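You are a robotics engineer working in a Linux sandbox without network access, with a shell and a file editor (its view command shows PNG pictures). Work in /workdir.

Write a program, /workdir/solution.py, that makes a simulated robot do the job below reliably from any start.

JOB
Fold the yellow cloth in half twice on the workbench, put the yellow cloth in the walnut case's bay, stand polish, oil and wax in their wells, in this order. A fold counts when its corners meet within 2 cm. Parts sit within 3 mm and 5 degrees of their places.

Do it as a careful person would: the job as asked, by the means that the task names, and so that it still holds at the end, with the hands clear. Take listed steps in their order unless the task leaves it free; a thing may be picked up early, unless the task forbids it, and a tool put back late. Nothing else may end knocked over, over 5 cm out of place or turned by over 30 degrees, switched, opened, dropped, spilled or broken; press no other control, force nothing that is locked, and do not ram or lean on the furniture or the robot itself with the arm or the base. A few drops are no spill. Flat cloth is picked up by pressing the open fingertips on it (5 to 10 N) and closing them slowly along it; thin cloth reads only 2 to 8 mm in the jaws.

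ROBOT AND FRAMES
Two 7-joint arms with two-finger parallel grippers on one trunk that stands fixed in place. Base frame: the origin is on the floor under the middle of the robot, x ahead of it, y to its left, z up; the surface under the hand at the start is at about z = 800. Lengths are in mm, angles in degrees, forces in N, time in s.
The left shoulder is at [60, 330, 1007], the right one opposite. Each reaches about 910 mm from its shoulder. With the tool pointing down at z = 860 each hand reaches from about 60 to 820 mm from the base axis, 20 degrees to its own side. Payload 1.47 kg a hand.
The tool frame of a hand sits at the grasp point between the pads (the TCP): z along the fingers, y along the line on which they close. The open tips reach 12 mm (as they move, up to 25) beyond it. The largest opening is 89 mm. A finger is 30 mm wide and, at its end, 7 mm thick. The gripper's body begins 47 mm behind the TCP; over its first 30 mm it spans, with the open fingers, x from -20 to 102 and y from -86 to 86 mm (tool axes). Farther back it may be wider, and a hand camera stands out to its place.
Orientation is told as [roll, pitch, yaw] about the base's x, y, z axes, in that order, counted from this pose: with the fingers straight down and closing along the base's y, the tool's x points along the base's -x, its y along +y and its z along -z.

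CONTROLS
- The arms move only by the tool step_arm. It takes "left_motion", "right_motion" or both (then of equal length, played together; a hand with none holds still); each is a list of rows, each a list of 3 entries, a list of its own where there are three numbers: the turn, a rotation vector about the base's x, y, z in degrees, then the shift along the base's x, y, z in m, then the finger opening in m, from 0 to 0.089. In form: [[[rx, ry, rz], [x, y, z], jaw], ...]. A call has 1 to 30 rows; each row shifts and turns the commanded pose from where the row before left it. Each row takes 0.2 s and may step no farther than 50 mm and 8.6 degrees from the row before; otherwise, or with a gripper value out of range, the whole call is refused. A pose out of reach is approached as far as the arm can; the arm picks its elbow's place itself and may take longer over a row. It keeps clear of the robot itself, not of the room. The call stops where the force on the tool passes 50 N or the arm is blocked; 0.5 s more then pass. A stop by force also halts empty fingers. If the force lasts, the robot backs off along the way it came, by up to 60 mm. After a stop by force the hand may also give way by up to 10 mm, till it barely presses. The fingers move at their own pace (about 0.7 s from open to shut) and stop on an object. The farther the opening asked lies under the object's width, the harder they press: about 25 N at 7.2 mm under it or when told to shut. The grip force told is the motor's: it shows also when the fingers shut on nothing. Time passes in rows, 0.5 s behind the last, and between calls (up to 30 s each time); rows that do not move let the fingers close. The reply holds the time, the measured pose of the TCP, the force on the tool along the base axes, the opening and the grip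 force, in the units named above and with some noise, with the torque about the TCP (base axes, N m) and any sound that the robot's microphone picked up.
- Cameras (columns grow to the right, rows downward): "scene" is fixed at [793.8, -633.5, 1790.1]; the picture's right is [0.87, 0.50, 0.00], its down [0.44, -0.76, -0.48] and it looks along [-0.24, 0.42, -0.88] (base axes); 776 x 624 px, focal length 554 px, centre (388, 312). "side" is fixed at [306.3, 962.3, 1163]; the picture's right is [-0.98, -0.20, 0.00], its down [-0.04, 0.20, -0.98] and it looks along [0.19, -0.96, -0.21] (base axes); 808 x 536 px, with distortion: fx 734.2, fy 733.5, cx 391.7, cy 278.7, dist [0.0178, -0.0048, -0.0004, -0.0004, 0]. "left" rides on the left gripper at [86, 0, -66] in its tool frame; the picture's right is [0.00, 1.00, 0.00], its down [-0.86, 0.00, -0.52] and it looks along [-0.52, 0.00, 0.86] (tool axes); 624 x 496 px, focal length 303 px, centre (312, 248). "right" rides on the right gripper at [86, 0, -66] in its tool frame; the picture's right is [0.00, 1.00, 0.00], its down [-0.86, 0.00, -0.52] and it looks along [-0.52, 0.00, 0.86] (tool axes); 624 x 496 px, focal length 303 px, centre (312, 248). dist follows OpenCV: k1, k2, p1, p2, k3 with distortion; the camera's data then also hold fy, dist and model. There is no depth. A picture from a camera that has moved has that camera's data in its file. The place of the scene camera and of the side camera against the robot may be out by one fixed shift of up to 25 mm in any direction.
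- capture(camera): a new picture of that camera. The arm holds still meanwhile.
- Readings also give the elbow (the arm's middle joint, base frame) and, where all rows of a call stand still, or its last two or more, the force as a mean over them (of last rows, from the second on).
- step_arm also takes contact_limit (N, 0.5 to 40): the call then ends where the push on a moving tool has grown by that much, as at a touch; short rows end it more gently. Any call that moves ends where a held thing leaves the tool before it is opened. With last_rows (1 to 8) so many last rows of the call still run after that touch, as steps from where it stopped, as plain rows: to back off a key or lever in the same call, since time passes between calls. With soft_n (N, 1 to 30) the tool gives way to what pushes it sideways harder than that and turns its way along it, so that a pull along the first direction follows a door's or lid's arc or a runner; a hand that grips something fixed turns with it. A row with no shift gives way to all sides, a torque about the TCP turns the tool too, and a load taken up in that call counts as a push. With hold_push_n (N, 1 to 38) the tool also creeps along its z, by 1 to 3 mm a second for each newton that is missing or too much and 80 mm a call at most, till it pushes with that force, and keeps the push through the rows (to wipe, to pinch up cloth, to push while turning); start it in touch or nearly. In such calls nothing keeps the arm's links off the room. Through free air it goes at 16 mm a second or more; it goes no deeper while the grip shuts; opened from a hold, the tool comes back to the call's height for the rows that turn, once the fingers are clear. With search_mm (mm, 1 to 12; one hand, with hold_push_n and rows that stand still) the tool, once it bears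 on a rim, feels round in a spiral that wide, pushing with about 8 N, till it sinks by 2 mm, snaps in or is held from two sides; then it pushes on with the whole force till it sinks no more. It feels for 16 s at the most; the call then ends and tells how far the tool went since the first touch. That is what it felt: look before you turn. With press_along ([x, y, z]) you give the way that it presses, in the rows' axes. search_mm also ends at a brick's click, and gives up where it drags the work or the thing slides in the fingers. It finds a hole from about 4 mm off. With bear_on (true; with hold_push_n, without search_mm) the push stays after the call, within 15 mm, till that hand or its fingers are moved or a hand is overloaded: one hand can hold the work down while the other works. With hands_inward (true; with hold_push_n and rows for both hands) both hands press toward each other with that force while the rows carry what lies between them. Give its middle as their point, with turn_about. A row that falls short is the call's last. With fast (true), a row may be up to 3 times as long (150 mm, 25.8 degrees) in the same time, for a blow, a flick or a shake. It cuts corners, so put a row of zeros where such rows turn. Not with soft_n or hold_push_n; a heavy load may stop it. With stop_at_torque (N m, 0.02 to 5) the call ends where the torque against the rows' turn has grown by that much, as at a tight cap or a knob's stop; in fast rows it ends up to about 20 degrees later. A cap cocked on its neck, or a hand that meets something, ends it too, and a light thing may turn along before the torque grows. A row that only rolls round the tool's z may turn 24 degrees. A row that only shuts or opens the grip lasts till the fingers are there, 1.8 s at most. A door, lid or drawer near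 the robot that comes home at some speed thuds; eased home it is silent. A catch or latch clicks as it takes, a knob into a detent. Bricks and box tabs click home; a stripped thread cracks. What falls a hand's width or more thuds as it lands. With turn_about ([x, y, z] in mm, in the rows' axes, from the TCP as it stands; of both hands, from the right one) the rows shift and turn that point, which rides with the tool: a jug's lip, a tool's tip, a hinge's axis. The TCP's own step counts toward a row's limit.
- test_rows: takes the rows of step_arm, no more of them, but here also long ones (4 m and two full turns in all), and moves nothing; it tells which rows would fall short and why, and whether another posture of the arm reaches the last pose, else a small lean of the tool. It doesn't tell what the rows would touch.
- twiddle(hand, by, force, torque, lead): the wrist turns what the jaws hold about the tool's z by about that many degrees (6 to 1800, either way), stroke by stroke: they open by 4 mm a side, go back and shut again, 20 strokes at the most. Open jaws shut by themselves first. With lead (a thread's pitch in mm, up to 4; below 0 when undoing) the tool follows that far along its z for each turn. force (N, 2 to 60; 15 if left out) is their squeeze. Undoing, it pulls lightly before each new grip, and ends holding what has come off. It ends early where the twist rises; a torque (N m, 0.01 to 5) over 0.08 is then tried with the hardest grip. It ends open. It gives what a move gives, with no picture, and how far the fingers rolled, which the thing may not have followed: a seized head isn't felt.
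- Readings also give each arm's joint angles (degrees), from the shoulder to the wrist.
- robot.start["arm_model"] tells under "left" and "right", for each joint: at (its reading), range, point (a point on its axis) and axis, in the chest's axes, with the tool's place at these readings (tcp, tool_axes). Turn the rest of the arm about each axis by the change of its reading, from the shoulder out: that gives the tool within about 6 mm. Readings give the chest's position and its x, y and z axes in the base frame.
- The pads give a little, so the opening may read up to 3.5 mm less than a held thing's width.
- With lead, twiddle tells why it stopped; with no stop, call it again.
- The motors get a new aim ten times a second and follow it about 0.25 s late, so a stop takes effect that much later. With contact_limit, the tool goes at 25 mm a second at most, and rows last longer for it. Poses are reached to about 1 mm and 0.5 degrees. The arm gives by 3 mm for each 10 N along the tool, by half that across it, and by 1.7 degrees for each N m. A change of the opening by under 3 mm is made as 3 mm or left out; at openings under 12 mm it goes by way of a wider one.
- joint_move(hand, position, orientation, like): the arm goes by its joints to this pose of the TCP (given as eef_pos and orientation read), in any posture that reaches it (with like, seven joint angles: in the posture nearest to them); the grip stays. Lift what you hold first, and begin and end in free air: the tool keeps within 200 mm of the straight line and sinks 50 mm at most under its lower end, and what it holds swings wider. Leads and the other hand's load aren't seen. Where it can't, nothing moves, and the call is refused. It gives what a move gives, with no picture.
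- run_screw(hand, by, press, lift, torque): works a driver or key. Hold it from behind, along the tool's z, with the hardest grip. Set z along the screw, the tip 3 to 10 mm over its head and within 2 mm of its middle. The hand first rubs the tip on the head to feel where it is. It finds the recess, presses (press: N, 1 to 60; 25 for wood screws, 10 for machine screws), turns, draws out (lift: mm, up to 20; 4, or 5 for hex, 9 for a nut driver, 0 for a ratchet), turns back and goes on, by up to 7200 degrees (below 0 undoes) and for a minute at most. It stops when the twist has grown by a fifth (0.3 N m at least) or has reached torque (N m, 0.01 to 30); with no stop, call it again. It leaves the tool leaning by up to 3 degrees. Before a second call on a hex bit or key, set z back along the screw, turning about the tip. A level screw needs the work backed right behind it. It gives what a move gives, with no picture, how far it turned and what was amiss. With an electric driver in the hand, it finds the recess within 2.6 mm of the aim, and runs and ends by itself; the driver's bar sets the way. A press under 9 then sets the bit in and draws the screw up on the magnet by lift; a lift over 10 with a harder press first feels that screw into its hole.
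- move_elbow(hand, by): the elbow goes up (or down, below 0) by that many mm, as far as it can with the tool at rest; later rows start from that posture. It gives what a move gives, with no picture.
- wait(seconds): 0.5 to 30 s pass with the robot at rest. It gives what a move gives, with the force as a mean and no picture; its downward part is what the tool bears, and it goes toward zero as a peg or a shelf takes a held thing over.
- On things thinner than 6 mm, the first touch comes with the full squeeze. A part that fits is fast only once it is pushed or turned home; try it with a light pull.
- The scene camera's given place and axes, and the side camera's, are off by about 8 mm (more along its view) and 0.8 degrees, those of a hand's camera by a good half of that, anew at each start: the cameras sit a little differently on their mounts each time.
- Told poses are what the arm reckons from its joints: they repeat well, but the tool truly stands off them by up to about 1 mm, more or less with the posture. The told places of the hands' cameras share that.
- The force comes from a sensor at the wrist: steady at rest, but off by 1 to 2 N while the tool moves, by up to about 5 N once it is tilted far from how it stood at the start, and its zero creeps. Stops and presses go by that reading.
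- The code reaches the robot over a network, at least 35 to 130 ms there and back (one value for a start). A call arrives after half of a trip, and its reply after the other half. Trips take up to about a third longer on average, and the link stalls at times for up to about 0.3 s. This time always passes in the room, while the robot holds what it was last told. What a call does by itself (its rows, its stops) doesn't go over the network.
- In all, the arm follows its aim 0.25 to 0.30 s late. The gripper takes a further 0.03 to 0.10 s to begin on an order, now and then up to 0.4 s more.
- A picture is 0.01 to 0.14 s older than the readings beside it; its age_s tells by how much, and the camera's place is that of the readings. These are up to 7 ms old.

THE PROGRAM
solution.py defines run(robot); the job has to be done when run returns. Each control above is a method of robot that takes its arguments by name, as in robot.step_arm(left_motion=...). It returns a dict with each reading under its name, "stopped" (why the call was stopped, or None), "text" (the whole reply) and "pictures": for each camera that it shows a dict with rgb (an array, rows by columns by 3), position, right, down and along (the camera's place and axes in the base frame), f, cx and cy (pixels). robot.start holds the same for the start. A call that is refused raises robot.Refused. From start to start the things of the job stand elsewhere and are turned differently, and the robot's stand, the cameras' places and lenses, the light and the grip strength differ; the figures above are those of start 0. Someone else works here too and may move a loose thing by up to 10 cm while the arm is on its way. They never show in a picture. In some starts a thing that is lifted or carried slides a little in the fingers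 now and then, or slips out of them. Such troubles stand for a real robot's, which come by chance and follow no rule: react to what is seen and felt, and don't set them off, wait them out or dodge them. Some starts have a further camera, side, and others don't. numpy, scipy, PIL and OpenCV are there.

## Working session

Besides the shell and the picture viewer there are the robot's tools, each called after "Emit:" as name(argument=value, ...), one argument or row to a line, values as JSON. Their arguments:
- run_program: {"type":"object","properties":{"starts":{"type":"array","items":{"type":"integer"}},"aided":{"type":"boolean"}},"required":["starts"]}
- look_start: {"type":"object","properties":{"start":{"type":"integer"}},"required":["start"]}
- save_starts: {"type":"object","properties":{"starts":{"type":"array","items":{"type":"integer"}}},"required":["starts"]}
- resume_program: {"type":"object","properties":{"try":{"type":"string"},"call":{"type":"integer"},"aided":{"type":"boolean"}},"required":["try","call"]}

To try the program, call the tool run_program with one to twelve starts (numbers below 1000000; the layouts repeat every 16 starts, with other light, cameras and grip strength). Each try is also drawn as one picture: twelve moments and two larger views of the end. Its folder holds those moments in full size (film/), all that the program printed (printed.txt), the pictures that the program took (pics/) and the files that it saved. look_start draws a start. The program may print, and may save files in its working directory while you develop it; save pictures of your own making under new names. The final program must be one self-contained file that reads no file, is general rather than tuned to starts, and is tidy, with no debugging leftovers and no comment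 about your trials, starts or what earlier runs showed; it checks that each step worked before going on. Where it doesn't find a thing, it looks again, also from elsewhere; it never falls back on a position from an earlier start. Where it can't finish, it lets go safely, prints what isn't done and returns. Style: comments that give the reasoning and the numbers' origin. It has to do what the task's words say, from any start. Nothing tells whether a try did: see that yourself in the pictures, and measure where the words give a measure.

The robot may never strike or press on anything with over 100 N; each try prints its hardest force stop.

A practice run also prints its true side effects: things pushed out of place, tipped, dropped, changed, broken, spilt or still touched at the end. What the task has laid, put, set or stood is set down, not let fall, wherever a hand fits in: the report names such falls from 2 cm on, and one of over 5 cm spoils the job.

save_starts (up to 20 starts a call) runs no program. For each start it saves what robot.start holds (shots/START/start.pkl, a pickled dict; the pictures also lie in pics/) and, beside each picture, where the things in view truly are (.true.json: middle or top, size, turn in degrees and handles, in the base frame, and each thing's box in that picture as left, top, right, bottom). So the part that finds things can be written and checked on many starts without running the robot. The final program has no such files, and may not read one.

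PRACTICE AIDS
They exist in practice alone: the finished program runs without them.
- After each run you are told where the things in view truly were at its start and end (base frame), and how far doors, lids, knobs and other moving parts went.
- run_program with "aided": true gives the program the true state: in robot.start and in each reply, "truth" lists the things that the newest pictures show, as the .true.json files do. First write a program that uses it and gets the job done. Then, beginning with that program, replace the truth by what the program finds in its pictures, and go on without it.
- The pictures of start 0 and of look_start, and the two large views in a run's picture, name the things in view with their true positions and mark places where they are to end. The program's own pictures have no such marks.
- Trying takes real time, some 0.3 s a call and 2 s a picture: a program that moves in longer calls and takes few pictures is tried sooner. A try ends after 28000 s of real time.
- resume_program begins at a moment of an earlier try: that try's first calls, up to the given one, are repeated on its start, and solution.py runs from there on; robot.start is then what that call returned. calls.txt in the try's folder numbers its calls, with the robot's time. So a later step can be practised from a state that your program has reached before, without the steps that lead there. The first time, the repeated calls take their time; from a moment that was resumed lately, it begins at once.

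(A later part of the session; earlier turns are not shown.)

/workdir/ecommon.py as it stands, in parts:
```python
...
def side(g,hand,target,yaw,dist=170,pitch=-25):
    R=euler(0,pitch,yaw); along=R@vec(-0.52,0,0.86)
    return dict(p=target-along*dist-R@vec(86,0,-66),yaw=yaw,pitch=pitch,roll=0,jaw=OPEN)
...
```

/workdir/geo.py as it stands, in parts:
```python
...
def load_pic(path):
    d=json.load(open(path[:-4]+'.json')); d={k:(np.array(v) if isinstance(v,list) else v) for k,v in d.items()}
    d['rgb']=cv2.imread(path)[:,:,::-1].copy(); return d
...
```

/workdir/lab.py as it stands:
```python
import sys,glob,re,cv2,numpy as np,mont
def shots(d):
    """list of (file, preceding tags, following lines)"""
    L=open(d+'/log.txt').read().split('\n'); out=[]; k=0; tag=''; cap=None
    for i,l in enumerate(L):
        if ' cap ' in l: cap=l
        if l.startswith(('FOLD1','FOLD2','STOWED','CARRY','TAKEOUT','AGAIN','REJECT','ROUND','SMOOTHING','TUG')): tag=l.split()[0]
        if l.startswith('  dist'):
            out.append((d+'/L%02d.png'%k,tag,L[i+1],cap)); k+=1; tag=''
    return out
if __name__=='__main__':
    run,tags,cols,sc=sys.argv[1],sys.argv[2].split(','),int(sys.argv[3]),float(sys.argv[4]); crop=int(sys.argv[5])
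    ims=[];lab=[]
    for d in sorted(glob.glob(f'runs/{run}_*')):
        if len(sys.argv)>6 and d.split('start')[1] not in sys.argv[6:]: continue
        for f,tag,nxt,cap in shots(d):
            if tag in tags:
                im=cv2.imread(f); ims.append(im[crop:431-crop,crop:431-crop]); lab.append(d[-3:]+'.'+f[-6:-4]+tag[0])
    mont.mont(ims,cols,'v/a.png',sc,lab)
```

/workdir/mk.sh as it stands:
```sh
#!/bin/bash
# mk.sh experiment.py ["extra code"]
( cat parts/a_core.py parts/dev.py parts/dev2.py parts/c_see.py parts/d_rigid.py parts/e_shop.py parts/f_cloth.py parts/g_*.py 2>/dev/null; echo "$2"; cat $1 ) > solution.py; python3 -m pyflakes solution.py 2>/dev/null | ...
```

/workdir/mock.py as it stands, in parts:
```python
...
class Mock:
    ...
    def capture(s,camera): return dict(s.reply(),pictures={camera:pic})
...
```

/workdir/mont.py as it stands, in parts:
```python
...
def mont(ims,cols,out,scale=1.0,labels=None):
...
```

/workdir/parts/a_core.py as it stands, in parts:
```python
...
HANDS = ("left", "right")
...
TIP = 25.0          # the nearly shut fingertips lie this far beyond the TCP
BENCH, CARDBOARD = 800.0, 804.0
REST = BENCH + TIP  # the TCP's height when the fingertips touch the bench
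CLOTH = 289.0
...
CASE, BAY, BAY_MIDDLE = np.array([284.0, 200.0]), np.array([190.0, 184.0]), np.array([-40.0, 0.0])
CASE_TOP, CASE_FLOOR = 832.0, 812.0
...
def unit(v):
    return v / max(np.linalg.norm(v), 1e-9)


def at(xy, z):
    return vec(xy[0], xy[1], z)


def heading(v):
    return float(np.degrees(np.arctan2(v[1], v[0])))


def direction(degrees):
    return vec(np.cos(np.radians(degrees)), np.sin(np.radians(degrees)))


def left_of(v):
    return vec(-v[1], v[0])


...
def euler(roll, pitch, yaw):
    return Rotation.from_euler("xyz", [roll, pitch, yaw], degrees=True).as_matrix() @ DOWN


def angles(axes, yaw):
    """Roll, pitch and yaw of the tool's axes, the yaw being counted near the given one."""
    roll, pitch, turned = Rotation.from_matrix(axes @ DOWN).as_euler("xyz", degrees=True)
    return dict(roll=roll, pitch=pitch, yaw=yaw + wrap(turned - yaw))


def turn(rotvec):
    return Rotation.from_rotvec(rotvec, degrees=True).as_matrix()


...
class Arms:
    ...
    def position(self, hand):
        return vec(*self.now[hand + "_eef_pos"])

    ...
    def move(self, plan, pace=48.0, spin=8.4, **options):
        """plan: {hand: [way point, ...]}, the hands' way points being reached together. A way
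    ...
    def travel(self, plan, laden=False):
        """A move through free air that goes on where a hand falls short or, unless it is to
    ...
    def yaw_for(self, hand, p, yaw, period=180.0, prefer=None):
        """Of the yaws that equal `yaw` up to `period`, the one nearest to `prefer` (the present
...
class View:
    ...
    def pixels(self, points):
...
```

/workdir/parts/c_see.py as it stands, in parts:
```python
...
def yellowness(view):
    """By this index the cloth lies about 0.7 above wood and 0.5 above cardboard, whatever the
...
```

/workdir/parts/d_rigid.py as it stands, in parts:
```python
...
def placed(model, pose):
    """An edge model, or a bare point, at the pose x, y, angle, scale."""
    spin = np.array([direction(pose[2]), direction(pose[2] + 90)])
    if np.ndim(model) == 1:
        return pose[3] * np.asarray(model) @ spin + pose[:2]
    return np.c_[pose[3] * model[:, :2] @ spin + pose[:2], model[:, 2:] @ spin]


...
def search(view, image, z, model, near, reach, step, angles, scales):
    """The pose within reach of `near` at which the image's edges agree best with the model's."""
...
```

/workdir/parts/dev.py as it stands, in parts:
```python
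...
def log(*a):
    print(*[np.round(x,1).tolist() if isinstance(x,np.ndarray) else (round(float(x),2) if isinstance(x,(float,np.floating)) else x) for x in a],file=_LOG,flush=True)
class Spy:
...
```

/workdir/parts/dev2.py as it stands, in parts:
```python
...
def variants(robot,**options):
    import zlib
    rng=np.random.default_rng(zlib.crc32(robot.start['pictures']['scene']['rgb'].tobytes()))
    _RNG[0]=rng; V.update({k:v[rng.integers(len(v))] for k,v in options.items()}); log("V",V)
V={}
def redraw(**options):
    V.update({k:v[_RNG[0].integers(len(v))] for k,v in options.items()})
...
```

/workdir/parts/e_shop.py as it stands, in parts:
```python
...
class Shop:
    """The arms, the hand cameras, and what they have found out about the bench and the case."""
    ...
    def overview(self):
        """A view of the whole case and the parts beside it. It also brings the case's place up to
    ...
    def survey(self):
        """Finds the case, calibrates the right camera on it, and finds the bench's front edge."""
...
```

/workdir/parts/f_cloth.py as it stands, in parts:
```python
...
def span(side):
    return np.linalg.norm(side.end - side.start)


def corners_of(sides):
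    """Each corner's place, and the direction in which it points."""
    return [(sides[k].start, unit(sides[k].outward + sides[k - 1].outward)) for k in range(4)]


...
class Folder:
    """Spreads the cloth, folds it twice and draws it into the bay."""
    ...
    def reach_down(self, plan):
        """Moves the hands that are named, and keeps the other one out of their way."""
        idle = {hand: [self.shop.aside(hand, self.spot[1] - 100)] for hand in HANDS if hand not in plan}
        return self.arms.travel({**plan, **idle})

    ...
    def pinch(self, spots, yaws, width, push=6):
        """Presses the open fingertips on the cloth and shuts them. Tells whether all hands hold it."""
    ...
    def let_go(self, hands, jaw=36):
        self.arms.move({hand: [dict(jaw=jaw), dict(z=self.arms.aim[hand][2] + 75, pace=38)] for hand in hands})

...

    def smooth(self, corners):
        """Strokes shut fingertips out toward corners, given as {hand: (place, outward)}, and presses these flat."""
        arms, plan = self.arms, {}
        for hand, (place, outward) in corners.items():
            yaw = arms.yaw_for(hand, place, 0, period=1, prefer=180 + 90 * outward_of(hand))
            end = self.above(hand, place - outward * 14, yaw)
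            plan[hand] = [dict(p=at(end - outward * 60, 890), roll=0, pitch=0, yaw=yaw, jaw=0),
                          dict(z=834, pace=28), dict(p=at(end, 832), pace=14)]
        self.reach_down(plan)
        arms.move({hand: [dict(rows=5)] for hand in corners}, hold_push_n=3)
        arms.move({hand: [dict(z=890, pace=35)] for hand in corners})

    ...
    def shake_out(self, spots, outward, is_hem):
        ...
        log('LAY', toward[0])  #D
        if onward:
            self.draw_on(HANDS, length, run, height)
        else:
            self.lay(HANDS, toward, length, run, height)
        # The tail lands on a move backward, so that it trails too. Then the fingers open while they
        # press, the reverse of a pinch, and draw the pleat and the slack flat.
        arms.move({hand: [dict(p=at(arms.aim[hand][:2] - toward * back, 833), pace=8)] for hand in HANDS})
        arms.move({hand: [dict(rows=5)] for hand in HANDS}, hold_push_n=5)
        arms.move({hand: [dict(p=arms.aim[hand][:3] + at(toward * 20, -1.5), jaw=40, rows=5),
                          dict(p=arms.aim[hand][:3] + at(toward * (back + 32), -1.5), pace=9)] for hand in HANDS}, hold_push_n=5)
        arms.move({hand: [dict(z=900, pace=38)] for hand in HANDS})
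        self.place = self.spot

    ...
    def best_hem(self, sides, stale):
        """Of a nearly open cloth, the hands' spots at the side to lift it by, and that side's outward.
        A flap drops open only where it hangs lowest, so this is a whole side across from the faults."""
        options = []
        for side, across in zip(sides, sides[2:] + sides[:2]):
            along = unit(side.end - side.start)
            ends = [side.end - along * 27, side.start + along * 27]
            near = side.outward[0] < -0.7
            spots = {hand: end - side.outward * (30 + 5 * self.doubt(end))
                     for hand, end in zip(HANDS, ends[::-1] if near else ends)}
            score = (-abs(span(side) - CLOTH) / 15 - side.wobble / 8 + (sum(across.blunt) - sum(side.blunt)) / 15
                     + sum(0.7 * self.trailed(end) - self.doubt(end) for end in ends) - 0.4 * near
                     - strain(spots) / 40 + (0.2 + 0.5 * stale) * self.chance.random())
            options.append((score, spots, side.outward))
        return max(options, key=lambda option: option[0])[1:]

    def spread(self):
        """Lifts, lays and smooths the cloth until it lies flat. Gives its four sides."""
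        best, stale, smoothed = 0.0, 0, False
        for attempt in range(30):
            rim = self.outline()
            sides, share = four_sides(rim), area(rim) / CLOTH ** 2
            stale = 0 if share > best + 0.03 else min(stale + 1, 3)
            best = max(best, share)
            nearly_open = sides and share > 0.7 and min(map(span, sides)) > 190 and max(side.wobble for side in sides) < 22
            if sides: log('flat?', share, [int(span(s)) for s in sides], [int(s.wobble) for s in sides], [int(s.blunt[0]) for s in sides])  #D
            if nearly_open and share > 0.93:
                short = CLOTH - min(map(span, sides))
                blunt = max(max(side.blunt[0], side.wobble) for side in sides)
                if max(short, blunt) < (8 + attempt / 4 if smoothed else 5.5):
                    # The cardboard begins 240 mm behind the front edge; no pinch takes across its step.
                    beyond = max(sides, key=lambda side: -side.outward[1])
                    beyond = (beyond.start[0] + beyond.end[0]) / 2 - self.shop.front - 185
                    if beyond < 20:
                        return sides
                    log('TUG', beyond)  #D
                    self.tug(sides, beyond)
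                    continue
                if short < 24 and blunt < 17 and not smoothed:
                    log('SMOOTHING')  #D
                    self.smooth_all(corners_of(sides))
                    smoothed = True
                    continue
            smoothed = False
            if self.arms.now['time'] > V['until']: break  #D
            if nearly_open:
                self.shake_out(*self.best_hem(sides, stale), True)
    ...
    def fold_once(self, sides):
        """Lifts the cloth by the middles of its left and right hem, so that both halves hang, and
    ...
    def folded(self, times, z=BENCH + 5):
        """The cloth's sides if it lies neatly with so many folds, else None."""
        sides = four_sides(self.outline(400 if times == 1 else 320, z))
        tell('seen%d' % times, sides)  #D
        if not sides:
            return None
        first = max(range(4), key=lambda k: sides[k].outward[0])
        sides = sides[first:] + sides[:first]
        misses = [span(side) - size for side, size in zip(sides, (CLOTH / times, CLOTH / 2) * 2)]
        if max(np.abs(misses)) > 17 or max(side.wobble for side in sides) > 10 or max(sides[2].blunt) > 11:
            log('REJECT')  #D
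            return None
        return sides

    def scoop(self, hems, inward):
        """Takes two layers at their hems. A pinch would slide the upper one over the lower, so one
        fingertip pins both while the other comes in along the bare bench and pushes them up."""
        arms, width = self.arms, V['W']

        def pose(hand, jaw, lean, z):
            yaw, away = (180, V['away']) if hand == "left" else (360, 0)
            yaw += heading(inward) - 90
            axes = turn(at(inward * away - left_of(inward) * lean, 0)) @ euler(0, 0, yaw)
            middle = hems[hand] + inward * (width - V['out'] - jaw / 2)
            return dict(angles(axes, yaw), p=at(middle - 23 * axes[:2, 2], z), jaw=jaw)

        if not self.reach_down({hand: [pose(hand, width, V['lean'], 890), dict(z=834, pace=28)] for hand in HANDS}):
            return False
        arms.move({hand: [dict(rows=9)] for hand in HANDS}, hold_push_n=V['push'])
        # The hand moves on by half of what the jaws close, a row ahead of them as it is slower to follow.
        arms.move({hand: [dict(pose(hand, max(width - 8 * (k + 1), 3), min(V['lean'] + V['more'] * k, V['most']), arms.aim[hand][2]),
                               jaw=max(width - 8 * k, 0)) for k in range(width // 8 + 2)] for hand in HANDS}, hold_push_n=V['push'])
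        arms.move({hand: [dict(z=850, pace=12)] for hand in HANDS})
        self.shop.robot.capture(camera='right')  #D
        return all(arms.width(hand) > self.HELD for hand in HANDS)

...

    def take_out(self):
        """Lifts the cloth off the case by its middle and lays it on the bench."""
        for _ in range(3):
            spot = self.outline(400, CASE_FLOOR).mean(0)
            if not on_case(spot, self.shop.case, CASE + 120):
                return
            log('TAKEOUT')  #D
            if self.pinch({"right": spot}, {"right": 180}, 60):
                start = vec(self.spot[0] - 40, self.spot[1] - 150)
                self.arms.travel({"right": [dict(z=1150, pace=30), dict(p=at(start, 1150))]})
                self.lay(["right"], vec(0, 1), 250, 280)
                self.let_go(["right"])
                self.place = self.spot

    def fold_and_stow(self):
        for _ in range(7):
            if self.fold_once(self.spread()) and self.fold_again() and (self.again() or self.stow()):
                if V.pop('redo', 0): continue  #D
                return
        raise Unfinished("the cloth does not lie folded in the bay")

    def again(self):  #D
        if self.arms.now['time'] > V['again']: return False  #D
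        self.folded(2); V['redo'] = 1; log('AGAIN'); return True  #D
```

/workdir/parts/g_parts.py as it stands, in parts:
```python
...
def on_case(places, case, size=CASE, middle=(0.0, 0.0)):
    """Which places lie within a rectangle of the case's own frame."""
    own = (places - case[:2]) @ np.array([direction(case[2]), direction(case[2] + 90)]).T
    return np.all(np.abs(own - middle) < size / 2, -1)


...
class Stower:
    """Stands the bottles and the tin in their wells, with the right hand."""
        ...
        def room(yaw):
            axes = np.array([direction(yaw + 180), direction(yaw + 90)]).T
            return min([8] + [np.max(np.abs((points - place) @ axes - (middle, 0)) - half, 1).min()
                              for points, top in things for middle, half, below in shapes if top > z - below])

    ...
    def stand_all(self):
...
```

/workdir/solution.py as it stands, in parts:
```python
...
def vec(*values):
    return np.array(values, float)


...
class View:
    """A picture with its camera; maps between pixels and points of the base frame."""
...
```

```bash
cd /workdir && cat > an7.py <<'E'
import sys,glob,re,ast,numpy as np,cv2,mont
from lab import shots
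run=sys.argv[1]; ims=[];lab=[]
for d in sorted(glob.glob(f'runs/{run}_*')):
    L=open(d+'/log.txt').read().split('\n'); k=-1
    for i,l in enumerate(L):
        if l.startswith('  dist'): k+=1
        if l.startswith('flat?') and float(l.split()[1])>0.985:
            nxt=next((x for x in L[i+1:] if x.startswith(('ROUND','SMOOTH','TUG','M1','unfin'))),'end')
            prv=next((x for x in L[:i][::-1] if x.startswith(('ROUND','SMOOTH','TUG'))),'end')
            if nxt.startswith('ROUND'):
                print(d[-3:],k,l[6:].replace(' ',''),prv[:2],end=' | ')
                ims.append(cv2.imread(d+'/L%02d.png'%k)[35:-35,35:-35]); lab.append('%s.%d'%(d[-3:],k))
mont.mont(ims,6,'v/a.png',0.66,lab)
E
python3 an7.py 030
```

```text
149 6 1.0[285,293,291,290][0,0,3,1][17,4,3,1] SM | 150 16 1.0[294,287,284,289][3,0,1,3][12,5,3,6] SM | 151 3 1.02[288,290,291,295][1,2,1,1][8,1,5,6] SM | 152 16 1.01[289,286,292,297][2,1,3,1][11,2,9,4] SM | 153 4 0.99[287,287,289,285][11,1,2,1][10,1,2,4] SM | 153 6 1.0[287,290,294,289][10,0,1,1][14,2,7,4] SM | 156 12 1.0[291,281,288,297][1,1,1,1][11,3,0,9] SM | 157 7 1.01[283,289,295,294][1,8,1,1][2,15,5,3] SM | 157 8 1.01[286,296,292,291][1,4,1,1][2,21,5,0] RO | 157 9 0.99[287,292,291,276][1,3,15,0][4,20,5,1] RO | 157 10 0.99[293,275,290,297][3,1,4,2][5,2,20,5] RO | 157 11 1.02[293,294,285,296][0,1,1,3][2,0,2,20] RO | 157 12 1.02[284,296,294,294][1,4,1,1][3,20,3,1] RO | 157 13 1.0[283,285,294,296][1,2,4,3][5,3,19,5] RO | 157 14 0.99[292,277,287,302][3,2,2,4][6,3,3,21] RO | 157 15 1.0[287,296,291,285][2,4,3,5][4,19,2,5] RO | 158 7 1.0[289,292,287,296][3,1,2,10][4,3,1,14] SM | 158 9 1.02[292,290,288,296][2,1,10,2][6,2,3,3] SM | 158 21 1.0[287,279,292,299][1,3,1,2][3,0,3,8] SM | 159 6 1.0[276,292,292,294][6,1,1,2][4,2,2,4] SM | 
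```

View /workdir/v/a.png

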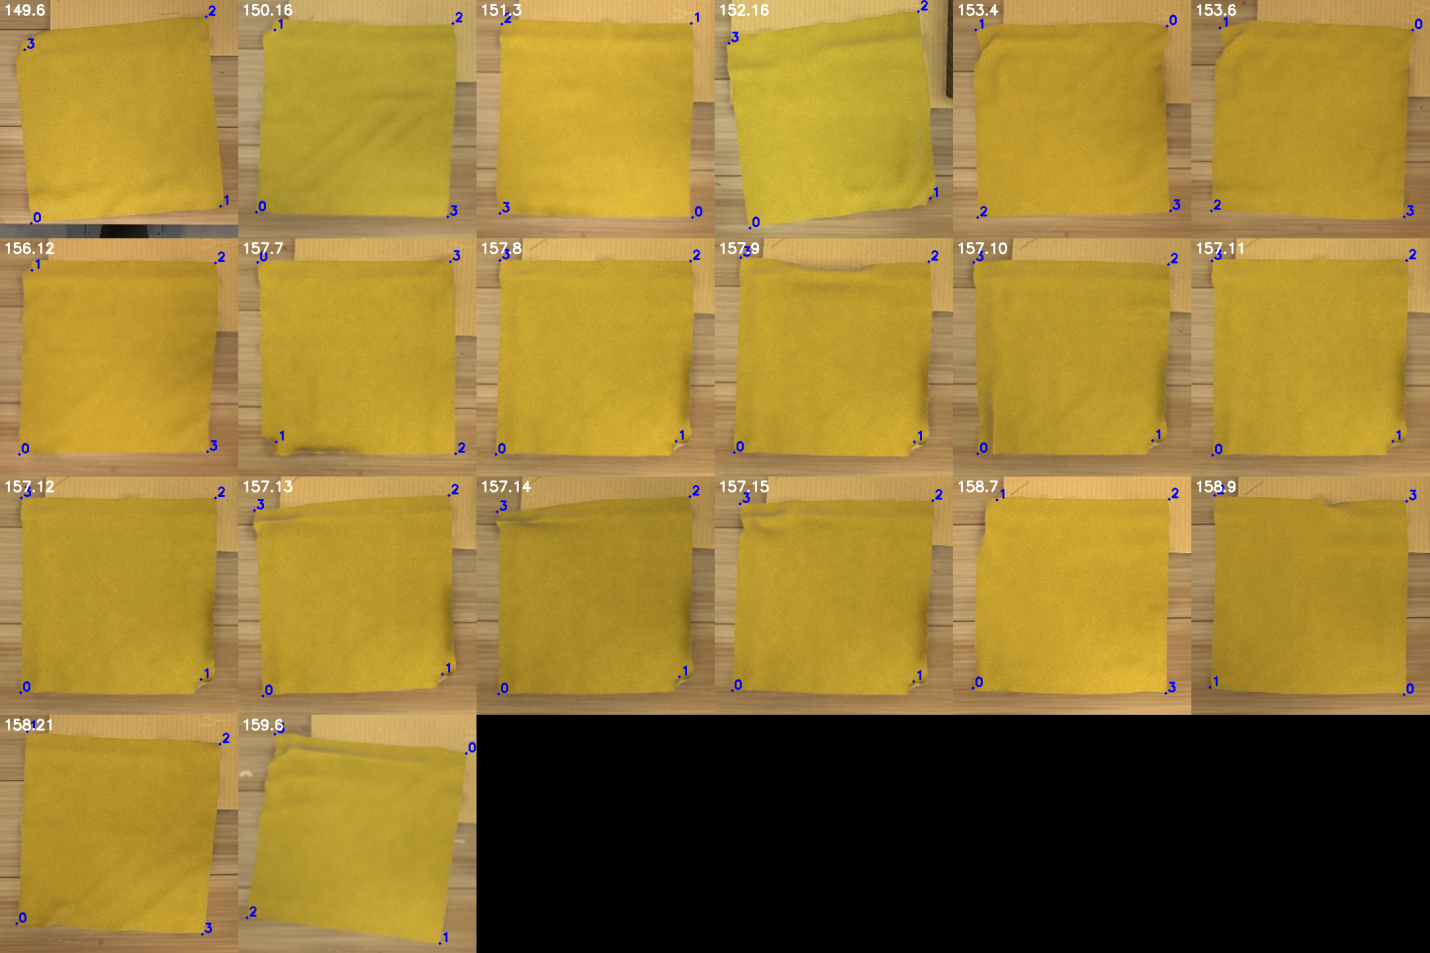

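```bash
cd /workdir && cat > an8.py <<'E'
import sys,glob,re,ast,numpy as np
def corners(l): return np.array(ast.literal_eval(re.search(r'\[\[.*\]\]',l).group(0)))
def f(a): return ' '.join('%d,%d,%d'%tuple(p) for p in a)
for d in sorted(glob.glob(f'runs/{sys.argv[1]}_*')):
    L=open(d+'/log.txt').read().split('\n')
    for i,l in enumerate(L):
        if l.startswith('FOLD2'):
            m=max(k for k in range(i) if L[k].startswith('M2'))
            B=corners([x for x in L[:m] if ' cap ' in x][-1]); A=corners(next(x for x in L[i:] if ' cap ' in x and '[[' in x))
            o=np.argsort(-B[:,1]); ref=np.r_[B[o[:2],:2].mean(0),800]
            mx=max(np.linalg.norm(a-b) for a in A for b in A)
            if mx>60: continue
            seen=[x for x in L[:m] if x.startswith('seen1')][-1]
            print(d[-3:],'before L:',f(B[o[:2]]-ref),'| after L:',f(A[o[:2]]-ref),'| R:',f(A[o[2:]]-ref),'| max %d'%mx,seen[6:].replace(' ',''))
E
python3 an8.py 030; grep -A14 "^CARRY" runs/030_start156/log.txt | head -16 | cut -c1-170; grep -h "^CARRY" -A1 runs/030_start15[234689]/log.txt | grep CARRY | tr '\n' ' '; grep -h survey runs/030_start15[234689]/log.txt | sed -E 's/.*\] (\[.*1.0\] [0-9.]+) .*/\1/' | tr '\n' ' '
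```

```text
150 before L: 2,2,1 -2,-2,3 | after L: -1,8,1 -5,4,1 | R: -2,8,14 0,-3,19 | max 21 [292,141,293,146][1,1,1,1][2,1,6,4]0
150 before L: 4,5,3 -4,-5,1 | after L: 6,4,2 -3,-6,1 | R: 33,-36,22 0,-24,15 | max 52 [287,145,299,144][4,0,1,0][1,1,10,5]0
151 before L: 2,3,1 -2,-3,1 | after L: -1,-4,1 -1,-7,1 | R: 1,-10,4 -3,25,16 | max 38 [290,146,293,145][1,0,2,1][0,1,7,4]0
152 before L: 1,0,1 -1,0,1 | after L: 2,-1,1 -1,0,1 | R: -8,2,14 -6,-1,16 | max 17 [288,146,293,141][3,1,1,0][1,1,8,2]0
152 before L: -1,1,9 1,-1,6 | after L: -6,0,3 -2,-2,2 | R: 0,19,15 -1,6,18 | max 24 [287,145,294,144][3,1,1,0][0,0,4,5]0
153 before L: -1,2,2 1,-2,1 | after L: 0,1,2 1,-3,1 | R: -1,5,8 -1,5,9 | max 12 [292,144,296,145][2,1,1,0][1,0,4,5]0
153 before L: 1,0,9 -1,0,3 | after L: -2,13,7 -4,12,3 | R: 8,23,15 10,-24,27 | max 49 [287,143,290,145][2,1,2,0][2,11,5,7]0
154 before L: 1,4,1 -1,-4,1 | after L: -1,3,2 -5,-4,2 | R: 3,9,4 -3,19,9 | max 24 [292,144,296,144][3,0,1,1][1,0,6,4]0
156 before L: 0,1,1 0,-1,1 | after L: -2,5,1 -3,2,1 | R: -4,4,11 -1,2,11 | max 10 [290,143,294,145][3,1,2,1][1,0,5,5]0
156 before L: 0,2,1 0,-2,1 | after L: 0,4,1 0,0,1 | R: 7,-1,14 2,0,17 | max 16 [295,146,291,144][0,0,1,0][11,1,4,4]-1
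156 before L: 1,3,6 -1,-3,6 | after L: -1,2,1 -2,-3,1 | R: 1,-4,12 0,3,23 | max 22 [289,142,298,148][2,2,3,0][9,2,6,9]0
158 before L: -1,1,1 1,-1,1 | after L: 0,5,2 1,1,1 | R: -8,3,13 -2,-6,10 | max 15 [290,144,296,146][1,0,0,0][1,0,2,7]1
159 before L: 1,5,1 -1,-5,6 | after L: 3,-1,1 2,-6,2 | R: 37,-32,16 2,11,1 | max 58 [290,143,295,145][2,0,1,0][2,1,6,3]0
CARRY [402.4, -2.8]
#212 t=500.3(4s) l[329.5, 230.2, 1080.6] [0, 0, 178] F[0.5, -0.2, -0.2] w30.0 g0| r[382.4, 18.9, 890.8] [0, 0, 133] F[0.2, 0.1, -0.6] w77.6 g0| 
#213 t=501.5(2s) r[382.1, 19.1, 836.9] [0, 0, 133] F[0.1, 0.0, -0.6] w77.6 g0| 
#214 t=503.8(12s) r[382.4, 19.0, 820.4] [0, 0, 133] F[0.2, 0.1, -0.5] w74.4 g0| 
#215 t=507.1(34s) r[383.1, 20.5, 826.4] [-1, 0, 132] F[0.5, 0.3, 5.3] w3.6 g25| 
#216 t=508.0(12s) r[382.2, 18.4, 841.3] [0, 0, 132] F[0.3, 0.4, -0.6] w3.6 g25| 
#217 t=514.7(81s) r[623.6, -370.1, 865.6] [0, 0, 134] F[0.3, 0.3, -0.8] w3.6 g25| 
#218 t=515.5(8s) r[627.3, -375.7, 863.4] [0, 0, 134] F[0.2, 0.2, -0.4] w3.6 g25| 
#219 t=517.9(23s) r[627.1, -376.2, 842.8] [0, 0, 134] F[0.4, 0.4, 0.5] w3.6 g25| 
#220 t=519.3(12s) r[627.3, -375.8, 916.6] [0, 0, 134] F[0.2, 0.2, -1.3] w29.6 g0| 
#221 t=521.9(5s) l[329.0, 199.9, 1080.0] [0, 0, 178] F[0.7, -0.2, -0.2] w30.0 g0| r[508.0, -428.1, 1092.7] [0, 17, -180] F[0.2, 0.1, -0.8] w88.8 g0| 
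#222 cap right [[513, -254, 812], [515, -269, 813], [518, -261, 824], [521, -261, 823]] 0.19 849.0
  case 0.91 [573.3, -358.6, -91.2, 1.0]
STOWED
#223 t=524.3(3s) l[329.0, 199.8, 1080.0] [0, 0, 178] F[0.7, 0.1, -0.3] w30.0 g0| r[509.7, -319.3, 1049.5] [0, 17, -180] F[0.2, 0.0, -0.8] w88.8 g0| 
--
CARRY [428.1, 47.7] CARRY [504.9, 8.2] CARRY [523.5, 47.2] CARRY [412.3, 25.4] CARRY [402.4, -2.8] CARRY [405.8, 2.3] CARRY [454.9, 6.6] CARRY [408.7, 9.3] [562.9, -281.6, -91.4, 1.0] 202.0 [656.5, -362.1, -91.8, 1.0] 300.0 [571.4, -280.1, -90.6, 1.0] 202.0 [570.4, -357.5, -90.8, 1.0] 200.0 [602.3, -231.6, -91.6, 1.0] 250.0 [557.3, -252.0, -91.7, 1.0] 202.0 
```

```bash
cd /workdir && grep -H "^M2\|^V " runs/0[12]*/log.txt | grep -i lean | sed -E "s/runs.//; s/.log.txt//; s/'//g" | awk '{ $1=substr($1,1,3); print }' | sort | uniq -c | cut -c1-150 | tail -30; grep -n "lean" old/*.py e*.py x*.py | grep -v leaned | cut -c1-170 | head -20
```

```text
      1 028 {W: 48, out: 8, H: 10, away: 25, lean: 4, push: 6}
old/f_cloth_018.py:294:        redraw(c2=[36, 44, 56], lean=[0, 25, 45, 45])  #D
old/f_cloth_018.py:301:        lean = V['lean']
old/f_cloth_018.py:303:                               dict(p=at(spot - spine.outward * 70, 1045), pitch=lean, pace=25)]})
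old/f_cloth_018.py:305:            arms.travel({"right": [dict(p=at(end - along * 250, 1045), yaw=heading(along) + 270, pitch=lean, pace=30), dict(rows=3)]})
old/f_cloth_019.py:288:        redraw(c2=[(36, 13), (44, 13), (36, 8)], lean=[38, 45, 52])  #D
old/f_cloth_019.py:297:                               dict(p=at(spot - fold.outward * 70, 1045), pitch=V['lean'], pace=25),
old/f_cloth_020.py:302:        redraw(c2=[(44, 18), (60, 18), (76, 18), (60, 12)], lean=[45])  #D
old/f_cloth_020.py:311:                               dict(p=at(spot - fold.outward * 70, 1045), pitch=V['lean'], pace=25),
old/f_cloth_030.py:338:            axes = turn(at(inward * away - left_of(inward) * V['lean'], 0)) @ euler(0, 0, yaw)
x3.py:3:    variants(robot,until=[620],again=[300],W=[48],out=[8],H=[10],away=[25],lean=[4],push=[6])
x4.py:2:    robot,shop,f=resume(robot,*S137); arms=f.arms; V.update(W=48,out=8,H=10,away=25,lean=4,push=6)
```

```bash
cd /workdir && python3 - <<'E'
import re,glob,cv2,mont
L=open('runs/030_start157/log.txt').read().split('\n')
for l in L:
    for m in re.finditer(r'([lr])(\[[^\]]*\]) \[[^\]]*\] F\[([^\]]*)\]',l):
        F=eval(m.group(3))
        if (F[0]**2+F[1]**2)**.5>5.5 : print(l.split('(')[0],m.group(1),m.group(2),F,end=' | ')
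fs=sorted(glob.glob('runs/030_start157/L*.png'))[12:]
mont.mont([cv2.imread(f) for f in fs],5,'v/a.png',0.5,[f[-6:-4] for f in fs])
E
```

```text
(no output)
```

View /workdir/v/a.png

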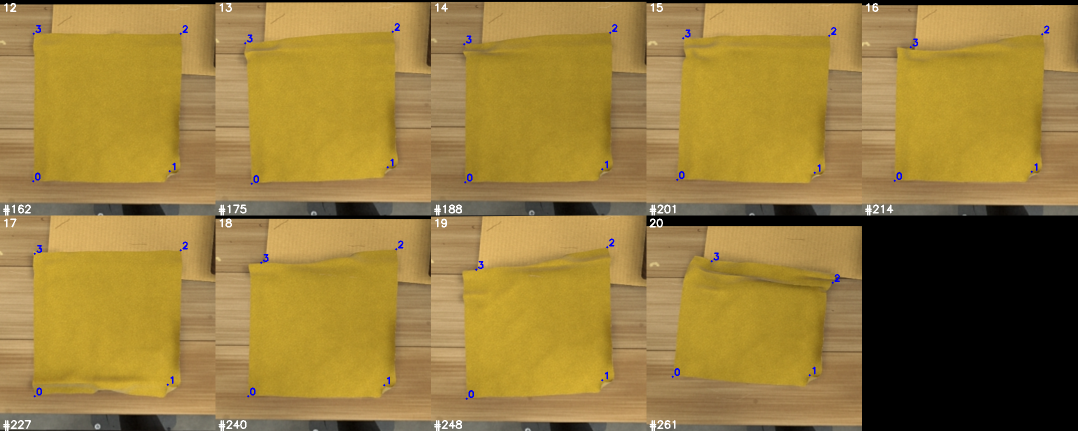

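```bash
cd /workdir && python3 - <<'E'
s=open('parts/f_cloth.py').read()
a=s.index('    def scoop('); b=s.index('    def take_out(')
s=s[:a]+'''    def scoop(self, hems, inward, yaws):
        """Takes all layers at their hems. A pinch would slide the upper one over the lower, so one
        fingertip pins them while the other comes in along the bare bench and pushes them up."""
        arms, width, plan = self.arms, V['W'], {}
        for hand in hems:
            # The left hand works behind the right one, and leans away to leave it room.
            axes = turn(at(inward * (25 if hand == "left" else 0) - left_of(inward) * V['lean'], 0)) @ euler(0, 0, yaws[hand])
            p = hems[hand] + inward * (width / 2 - V['out']) - 23 * axes[:2, 2]
            plan[hand] = [dict(angles(axes, yaws[hand]), p=at(p, 890), jaw=width), dict(z=834, pace=28)]
        if not self.reach_down(plan):
            return False
        arms.move({hand: [dict(rows=9)] for hand in hems}, hold_push_n=V['push'])
        # The hand moves on by half of what the jaws close, a row ahead of them as it is slower to follow.
        arms.move({hand: [dict(p=arms.aim[hand][:3] + at(inward * min(4 * (k + 1), width / 2 - 1.5), 0),
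                               jaw=max(width - 8 * k, 0)) for k in range(width // 8 + 2)] for hand in hems}, hold_push_n=V['push'])
        arms.move({hand: [dict(z=850, pace=12)] for hand in hems})
        # A layer that was missed still lies on the bench, outside the right hand's outer finger.
        view = self.shop.view("right")
        outside = [at(arms.position("right")[:2] - inward * s + left_of(inward) * t, BENCH + 2)
                   for s in range(6, 50, 2) for t in range(-30, 31, 2)]
        columns, rows = view.pixels(outside).astype(int).T
        seen = np.mean(yellowness(view)[rows, columns] > 0.39)
        log('SCOOPED', V['lean'], V['push'], seen)  #D
        return seen < 0.02 and all(arms.width(hand) > self.HELD for hand in hems)

    def unroll(self, hands, toward, z=REST + 10):
        """Lets go of scooped hems: the inner fingertip strokes them over, `toward` where they belong."""
        aim = self.arms.aim
        self.arms.move({hand: [dict(z=z, pace=12), dict(p=at(aim[hand][:2] + toward * 13, z), jaw=30, rows=2),
                               dict(p=at(aim[hand][:2] + toward * (V['W'] + 14), z), pace=7), dict(z=900, pace=25)]
                        for hand in hands})

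    def fold_again(self):
        """Carries the right end of the folded cloth over onto its left end. Tells whether it got that far."""
        arms = self.arms
        for _ in range(3 + V['trials']):
            sides = self.folded(1)
            if not sides:
                V['trials'] = 0  #D
                return False
            last, first = sides[1], sides[3]
            a, b, inward = unit(first.end - first.start), unit(last.start - last.end), last.outward
            hems = {"left": first.end - a * 26, "right": first.start + a * 15}
            goals = {"left": last.start - b * 26, "right": last.end + b * 15}
            redraw(**(dict(lean=[0, 2, 4], push=[8, 15]) if V['trials'] else dict(lean=[2.5], push=[14])))  #D
            log('M2', {'v_': '%g,%g' % (V['lean'], V['push'])})  #D
            yaw = heading(first.outward) + 90
            got = self.scoop(hems, -first.outward, {"left": 180 + yaw, "right": 360 + yaw})
            if V['trials']: V['trials'] -= 1; got = False  #D
            if got:
                break
            self.unroll(HANDS, first.outward)
        else:
            return False
        way = {hand: goals[hand] - hems[hand] - inward * 2 * (V['W'] - V['out']) for hand in HANDS}
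        arms.move({hand: [dict(p=at(arms.aim[hand][:2] + way[hand] * (1 - np.cos(t)) / 2, REST + 10 + up + 78 * np.sin(t)), pace=20)
                          for t in np.radians([35, 60, 90, 120, 150, 180])] for hand, up in zip(HANDS, (4, 0))})
        self.unroll(HANDS, inward)
        self.place = (last.start + last.end) / 2 - inward * CLOTH / 4
        log('FOLD2'); self.folded(2)  #D
        self.smooth({"right": (last.end, unit(inward - b))}, BENCH + 3)
        log('PRESSED')  #D
        return True

    def stow(self):
        """Draws the folded cloth over the case's rim into the bay, by the corner where both folds
        meet. Tells whether it lies there, still folded; if not, it is taken out again."""
        arms = self.arms
        self.shop.overview()
        case = self.shop.case
        redraw(grip=['side', 'scoop', 'scoop'], path=['S', 'straight'])  #D
        for _ in range(3):
            sides = self.folded(2)
            if not sides:
                return False
            corner, lead = corners_of(sides)[0]
            log('CARRY', V['grip'], V['path'])  #D
            if V['grip'] == 'side':
                spot, reach = corner - lead * 20, 60
                yaw = arms.yaw_for("right", spot, heading(lead), prefer=200)
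                if self.pinch({"right": spot}, {"right": yaw}, 66):
                    break
            else:
                spot, reach = corner - lead * 40, 48
                yaw = heading(lead) + 270
                self.scoop({"right": corner}, -lead, {"right": yaw})
                if arms.width("right") > self.HELD:
                    break
                self.unroll(["right"], lead)
        else:
            return False
        goal, last = placed(BAY_MIDDLE + reach, case), direction(case[2] + 45)
        yaw -= heading(lead)
        arms.move({"right": [dict(z=846, roll=0, pitch=0)]})
        if V['path'] == 'S':
            entry = goal - last * 230
            along = unit(entry - spot)
            way = [dict(p=at(spot + along * min(50, np.linalg.norm(entry - spot) / 2), 846), yaw=yaw + heading(along + last), pace=15),
                   dict(p=at(entry, 868), yaw=yaw + heading(along + last), pace=18),
                   dict(p=at(entry + last * 80, 868), yaw=yaw + heading(last), pace=18)] if (entry - spot) @ last > 30 else [
                   dict(p=at(spot + unit(goal - spot) * 30, 868), yaw=yaw + heading(last), pace=15)]
        else:
            along = unit(goal - spot)
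            way = [dict(p=at(spot + along * 30, 868), pace=15), dict(p=at(spot + along * 120, 868), yaw=yaw + heading(along), pace=18)]
        arms.travel({"right": way})
        self.shop.robot.capture(camera='right')  #D
        arms.travel({"right": [dict(p=at(goal - last * 40, 868), pace=18), dict(p=at(goal, 862), yaw=yaw + heading(last), pace=10)]})
        arms.move({"right": [dict(z=CASE_FLOOR + TIP + 6, pace=5)]}, contact_limit=6)
        if V['grip'] == 'side':
            self.let_go(["right"], 30)
        else:
            arms.move({"right": [dict(p=at(goal + last * 9, 843), jaw=22, rows=2), dict(p=at(goal + last * 16, 861), pace=7),
                                 dict(p=at(goal + last * 50, 861), pace=7), dict(z=900, pace=25)]})
        self.place = placed(BAY_MIDDLE, case)
        log('STOWED'); self.folded(2, CASE_FLOOR + 6)  #D
        self.smooth({"right": (placed(BAY_MIDDLE + 70, case), last)}, CASE_FLOOR + 5)
        self.shop.overview()
        log('SMOOTHED')  #D
        sides = self.folded(2, CASE_FLOOR + 6)
        if sides and on_case(np.array([side.start for side in sides]), self.shop.case, BAY + 6, BAY_MIDDLE).all():
            if arms.now['time'] > V['again']: return True  #D
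        self.take_out()
        return False

'''+s[b:]
s=s.replace('''    def smooth(self, corners):''','''    def smooth(self, corners, floor=BENCH):''')
s=s.replace('''            plan[hand] = [dict(p=at(end - outward * 60, 890), roll=0, pitch=0, yaw=yaw, jaw=0),
                          dict(z=834, pace=28), dict(p=at(end, 832), pace=14)]''','''            plan[hand] = [dict(p=at(end - outward * 60, 890), roll=0, pitch=0, yaw=yaw, jaw=0),
                          dict(z=floor + TIP + 9, pace=28), dict(p=at(end, floor + TIP + 7), pace=14)]''')
s=s.replace("(8 + attempt / 4 if smoothed else 5.5)","(10 + attempt / 3 if smoothed else 5.5)")
s=s.replace("if short < 24 and blunt < 17 and not smoothed:","if short < 24 and blunt < 17 + 3 * stale and not smoothed:")
s=s.replace("stale = 0 if share > best + 0.03 else min(stale + 1, 3)","stale = 0 if share > best + 0.03 else min(stale + (not smoothed), 3)")
s=s.replace('''            score = (-abs(span(side) - CLOTH) / 15 - side.wobble / 8 + (sum(across.blunt) - sum(side.blunt)) / 15
''','''            # A corner that stays bunched however often it hangs is taken in hand instead.
            faults = (sum(across.blunt) - sum(side.blunt)) * (1 if stale < 3 else self.chance.uniform(-1.5, 1))
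            score = (-abs(span(side) - CLOTH) / 15 - side.wobble / 8 + faults / 15
''')
s=s.replace("arms.move({hand: [dict(rows=5)] for hand in HANDS}, hold_push_n=5)\n        arms.move({hand: [dict(p=arms.aim[hand][:3] + at(toward * 20, -1.5), jaw=40, rows=5),\n                          dict(p=arms.aim[hand][:3] + at(toward * (back + 32), -1.5), pace=9)] for hand in HANDS}, hold_push_n=5)",
"arms.move({hand: [dict(rows=5)] for hand in HANDS}, hold_push_n=4)\n        arms.move({hand: [dict(p=arms.aim[hand][:3] + at(toward * 20, -1.5), jaw=40, rows=5),\n                          dict(p=arms.aim[hand][:3] + at(toward * (back + 32), -1.5), pace=9)] for hand in HANDS}, hold_push_n=4)")
s=s.replace("if self.fold_once(self.spread()) and self.fold_again() and (self.again() or self.stow()):\n                if V.pop('redo', 0): continue  #D\n","if self.fold_once(self.spread()) and self.fold_again() and self.stow():\n")
s=s[:s.index("\n    def again(self)")]
s=s.replace("            log('REJECT')  #D\n","            log('REJECT')  #D\n            if times == 2 and z < 810 and max(np.abs(misses)) < 25: return sides  #D\n")
open('parts/f_cloth.py','w').write(s)
E
cat > x3.py <<'E'
def run(robot):
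    robot=SPY[0]=Spy(robot)
    variants(robot,until=[560],again=[330],W=[48],out=[8],trials=[0,3,4])
    shop=Shop(robot); shop.survey(); f=Folder(shop)
    try:
        f.fold_and_stow()
        Stower(shop).stand_all(); log('DONE')
    except Exception as e:
        import traceback; log('unfinished',traceback.format_exc())
E
./mk.sh x3.py; cat mock.py m1.py; grep -n "def placed" -A12 parts/d_rigid.py
```

```text
import pickle,glob,os,sys,numpy as np,geo
src=open('/workdir/solution.py').read(); os.makedirs('/tmp/mock',exist_ok=True)
start=pickle.load(open(sorted(glob.glob('/workdir/shots/*/start.pkl'))[0],'rb'))
pic=geo.load_pic(sorted(glob.glob('/workdir/runs/015_start16/pics/*right.png'))[-1])
os.chdir('/tmp/mock'); exec(src)
class Mock:
    class Refused(Exception): pass
    def __init__(s):
        s.start=start; s.st={k:v for k,v in start.items() if k!='pictures'}; s.held=4.0
        s.P={h:[vec(*start[h+'_eef_pos']),euler(*start[h+'_orientation'])] for h in HANDS}
    def reply(s): return dict(s.st,stopped=None,text='')
    def step_arm(s,**kw):
        for h in HANDS:
            R=kw.get(h+'_motion',[]); assert len(R)<=30
            for t,d,j in R:
                k=3 if kw.get('fast') else 1
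                assert np.linalg.norm(t)<=8.6*k and np.linalg.norm(d)<=0.05*k and 0<=j<=0.089,(t,d,j)
                s.P[h]=[s.P[h][0]+vec(*d)*1000,turn(t)@s.P[h][1]]; s.st[h+'_gripper_width']=round(max(j*1000,s.held),1)
            s.st[h+'_eef_pos']=s.P[h][0].round(1).tolist(); s.st[h+'_orientation']=Rotation.from_matrix(s.P[h][1]@DOWN).as_euler('xyz',degrees=True).round(1).tolist()
        s.st['time']+=0.2*max(len(kw.get(h+'_motion',[])) for h in HANDS)+0.5
        return s.reply()
    def wait(s,seconds): return s.reply()
    def capture(s,camera): return dict(s.reply(),pictures={camera:pic})
def rect(c,a,b,ang=0):
    m=np.zeros((900,900),np.uint8); G=Grid(c,449.5); d=direction(ang); e=left_of(d)
    cv2.fillPoly(m,[G.cells([vec(*c)+d*a/2*i+e*b/2*j for i,j in ((1,1),(1,-1),(-1,-1),(-1,1))]).astype(np.int32)],1); return evenly(outlines(G,m)[0])
m=Mock(); robot=SPY[0]=Spy(m); variants(robot,until=[0])
shop=Shop(robot); shop.case=vec(558,-314,-92,1); shop.front=200; shop.mounts['right']=pickle.load(open('/workdir/v/calib.pkl','rb'))['runs/015_start16']
exec(open('/workdir/'+sys.argv[1]).read())
V.update(W=48,out=8,H=10,away=25,lean=4,push=6,again=0)
f=Folder(shop); rim=rect(f.spot,289,289,5)
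for i in range(8):
    sc,sp,out=f.best_tips(rim,tips(rim),3); f.shake_out(sp,out,False); f.held=[]
    f.shake_out(*f.best_hem(four_sides(rim),3),True); f.held=[]
f.hang(tips(rim)[0]); f.smooth_all(corners_of(four_sides(rim)))
f.tug(four_sides(rim),30); print(f.fold_once(four_sides(rim))); f.take_back(HANDS)
f.outline=lambda *a: rect((380,0),147,289,2); print(f.fold_again())
shop.overview=lambda: None
f.outline=lambda *a: rect((380,70),147,147,2) if len(a)<2 or a[1]<810 else rect((556,-274),147,147,2); print(f.stow())
f.take_out()
for d in (120,170,200,230,700,800):
    p=SHOULDER['left']*vec(1,1,0)+vec(d,0,825); ax=leaned('left',p,DOWN); print(d,ax[:,2].round(2),stretch('left',p,ax).round())
18:def placed(model, pose):
19-    """An edge model, or a bare point, at the pose x, y, angle, scale."""
20-    spin = np.array([direction(pose[2]), direction(pose[2] + 90)])
21-    if np.ndim(model) == 1:
22-        return pose[3] * np.asarray(model) @ spin + pose[:2]
23-    return np.c_[pose[3] * model[:, :2] @ spin + pose[:2], model[:, 2:] @ spin]
24-
25-
26-def levelled(image):
27-    return (image / np.percentile(np.abs(image), 75)).astype(np.float32)
28-
29-
30-def search(view, image, z, model, near, reach, step, angles, scales):
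```

```bash
cd /workdir && sed -i 's/V.update(W=48,out=8,H=10,away=25,lean=4,push=6,again=0)/V.update(W=48,out=8,trials=1,again=0); _RNG[0]=np.random.default_rng()/' m1.py && python3 mock.py m1.py 2>&1 | tail -12 | head -8; cat geo.py | head -20; cat > t20.py <<'E'
import glob,re,os,geo
src=open('solution.py').read(); os.chdir('/tmp/mock'); exec(src); os.chdir('/workdir')
for d in sorted(glob.glob('runs/030_*')):
    L=open(d+'/log.txt').read().split('\n'); P=sorted(f for f in glob.glob(d+'/pics/*.png') if '/000_' not in f)
    mount=np.array(eval(re.search(r'survey \d (\[.*?\])','\n'.join(L)).group(1)))
    for i,l in enumerate(L):
        if l.startswith('M2'):
            j=next(k for k in range(i,len(L)) if ' cap ' in L[k]); view=View(geo.load_pic(P[sum(' cap ' in x for x in L[:j])]),mount)
            p=np.array(eval(re.search(r'r(\[[^\]]*\])',L[j-1]).group(1))); inward=vec(0,1)
            outside=[at(p[:2]-inward*s+left_of(inward)*t,802) for s in range(6,50,2) for t in range(-30,31,2)]
            c,r=view.pixels(outside).astype(int).T
            print(d[-3:],L[j].split()[0],'%.3f'%np.mean(yellowness(view)[r,c]>0.39),end=' | ')
E
python3 t20.py
```

```text
True
True
True
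120 [-0.39  0.   -0.92] 165.0
170 [-0.21  0.   -0.98] 165.0
200 [-0.1   0.   -0.99] 165.0
230 [ 0.  0. -1.] 167.0
700 [ 0.  0. -1.] 627.0
import numpy as np, cv2, json, pickle, glob
def load_pic(path):
    d=json.load(open(path[:-4]+'.json')); d={k:(np.array(v) if isinstance(v,list) else v) for k,v in d.items()}
    d['rgb']=cv2.imread(path)[:,:,::-1].copy(); return d
def project(p,P):
    P=np.asarray(P,float)-p['position']
    z=P@p['along']; x=P@p['right']/z; y=P@p['down']/z
    if 'dist' in p:
        k1,k2,p1,p2,k3=p['dist']; r2=x*x+y*y; g=1+k1*r2+k2*r2**2+k3*r2**3
        x,y=x*g+2*p1*x*y+p2*(r2+2*x*x), y*g+p1*(r2+2*y*y)+2*p2*x*y
    u=np.stack([p['cx']+p['f']*x,p['cy']+p.get('fy',p['f'])*y],-1)
    u[z<=0]=-1e4
    return u
def ortho(p,x0,x1,y0,y1,z=800,res=1.0):
    # picture up = +x, left = +y
    xs=np.arange(x1,x0,-res); ys=np.arange(y1,y0,-res)
    X,Y=np.meshgrid(xs,ys,indexing='ij')
    u=project(p,np.stack([X,Y,np.full_like(X,z)],-1)).astype(np.float32)
    return cv2.remap(p['rgb'][:,:,::-1].copy(),u[...,0],u[...,1],cv2.INTER_CUBIC)
def truth(s):
148 #84 0.262 | 148 #198 0.132 | 149 #117 0.258 | 150 #89 0.000 | 150 #231 0.000 | 151 #80 0.261 | 151 #218 0.000 | 152 #83 0.000 | 152 #233 0.000 | 153 #125 0.000 | 153 #254 0.000 | 154 #231 0.000 | 155 #90 0.010 | 155 #257 0.270 | 156 #97 0.000 | 156 #204 0.000 | 156 #302 0.000 | 158 #148 0.211 | 159 #126 0.000 | 
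```

```bash
cd /workdir && sed -i 's/return seen < 0.02 and/return seen < 0.005 and/' parts/f_cloth.py && ./mk.sh x3.py
```

```text
(no output)
```

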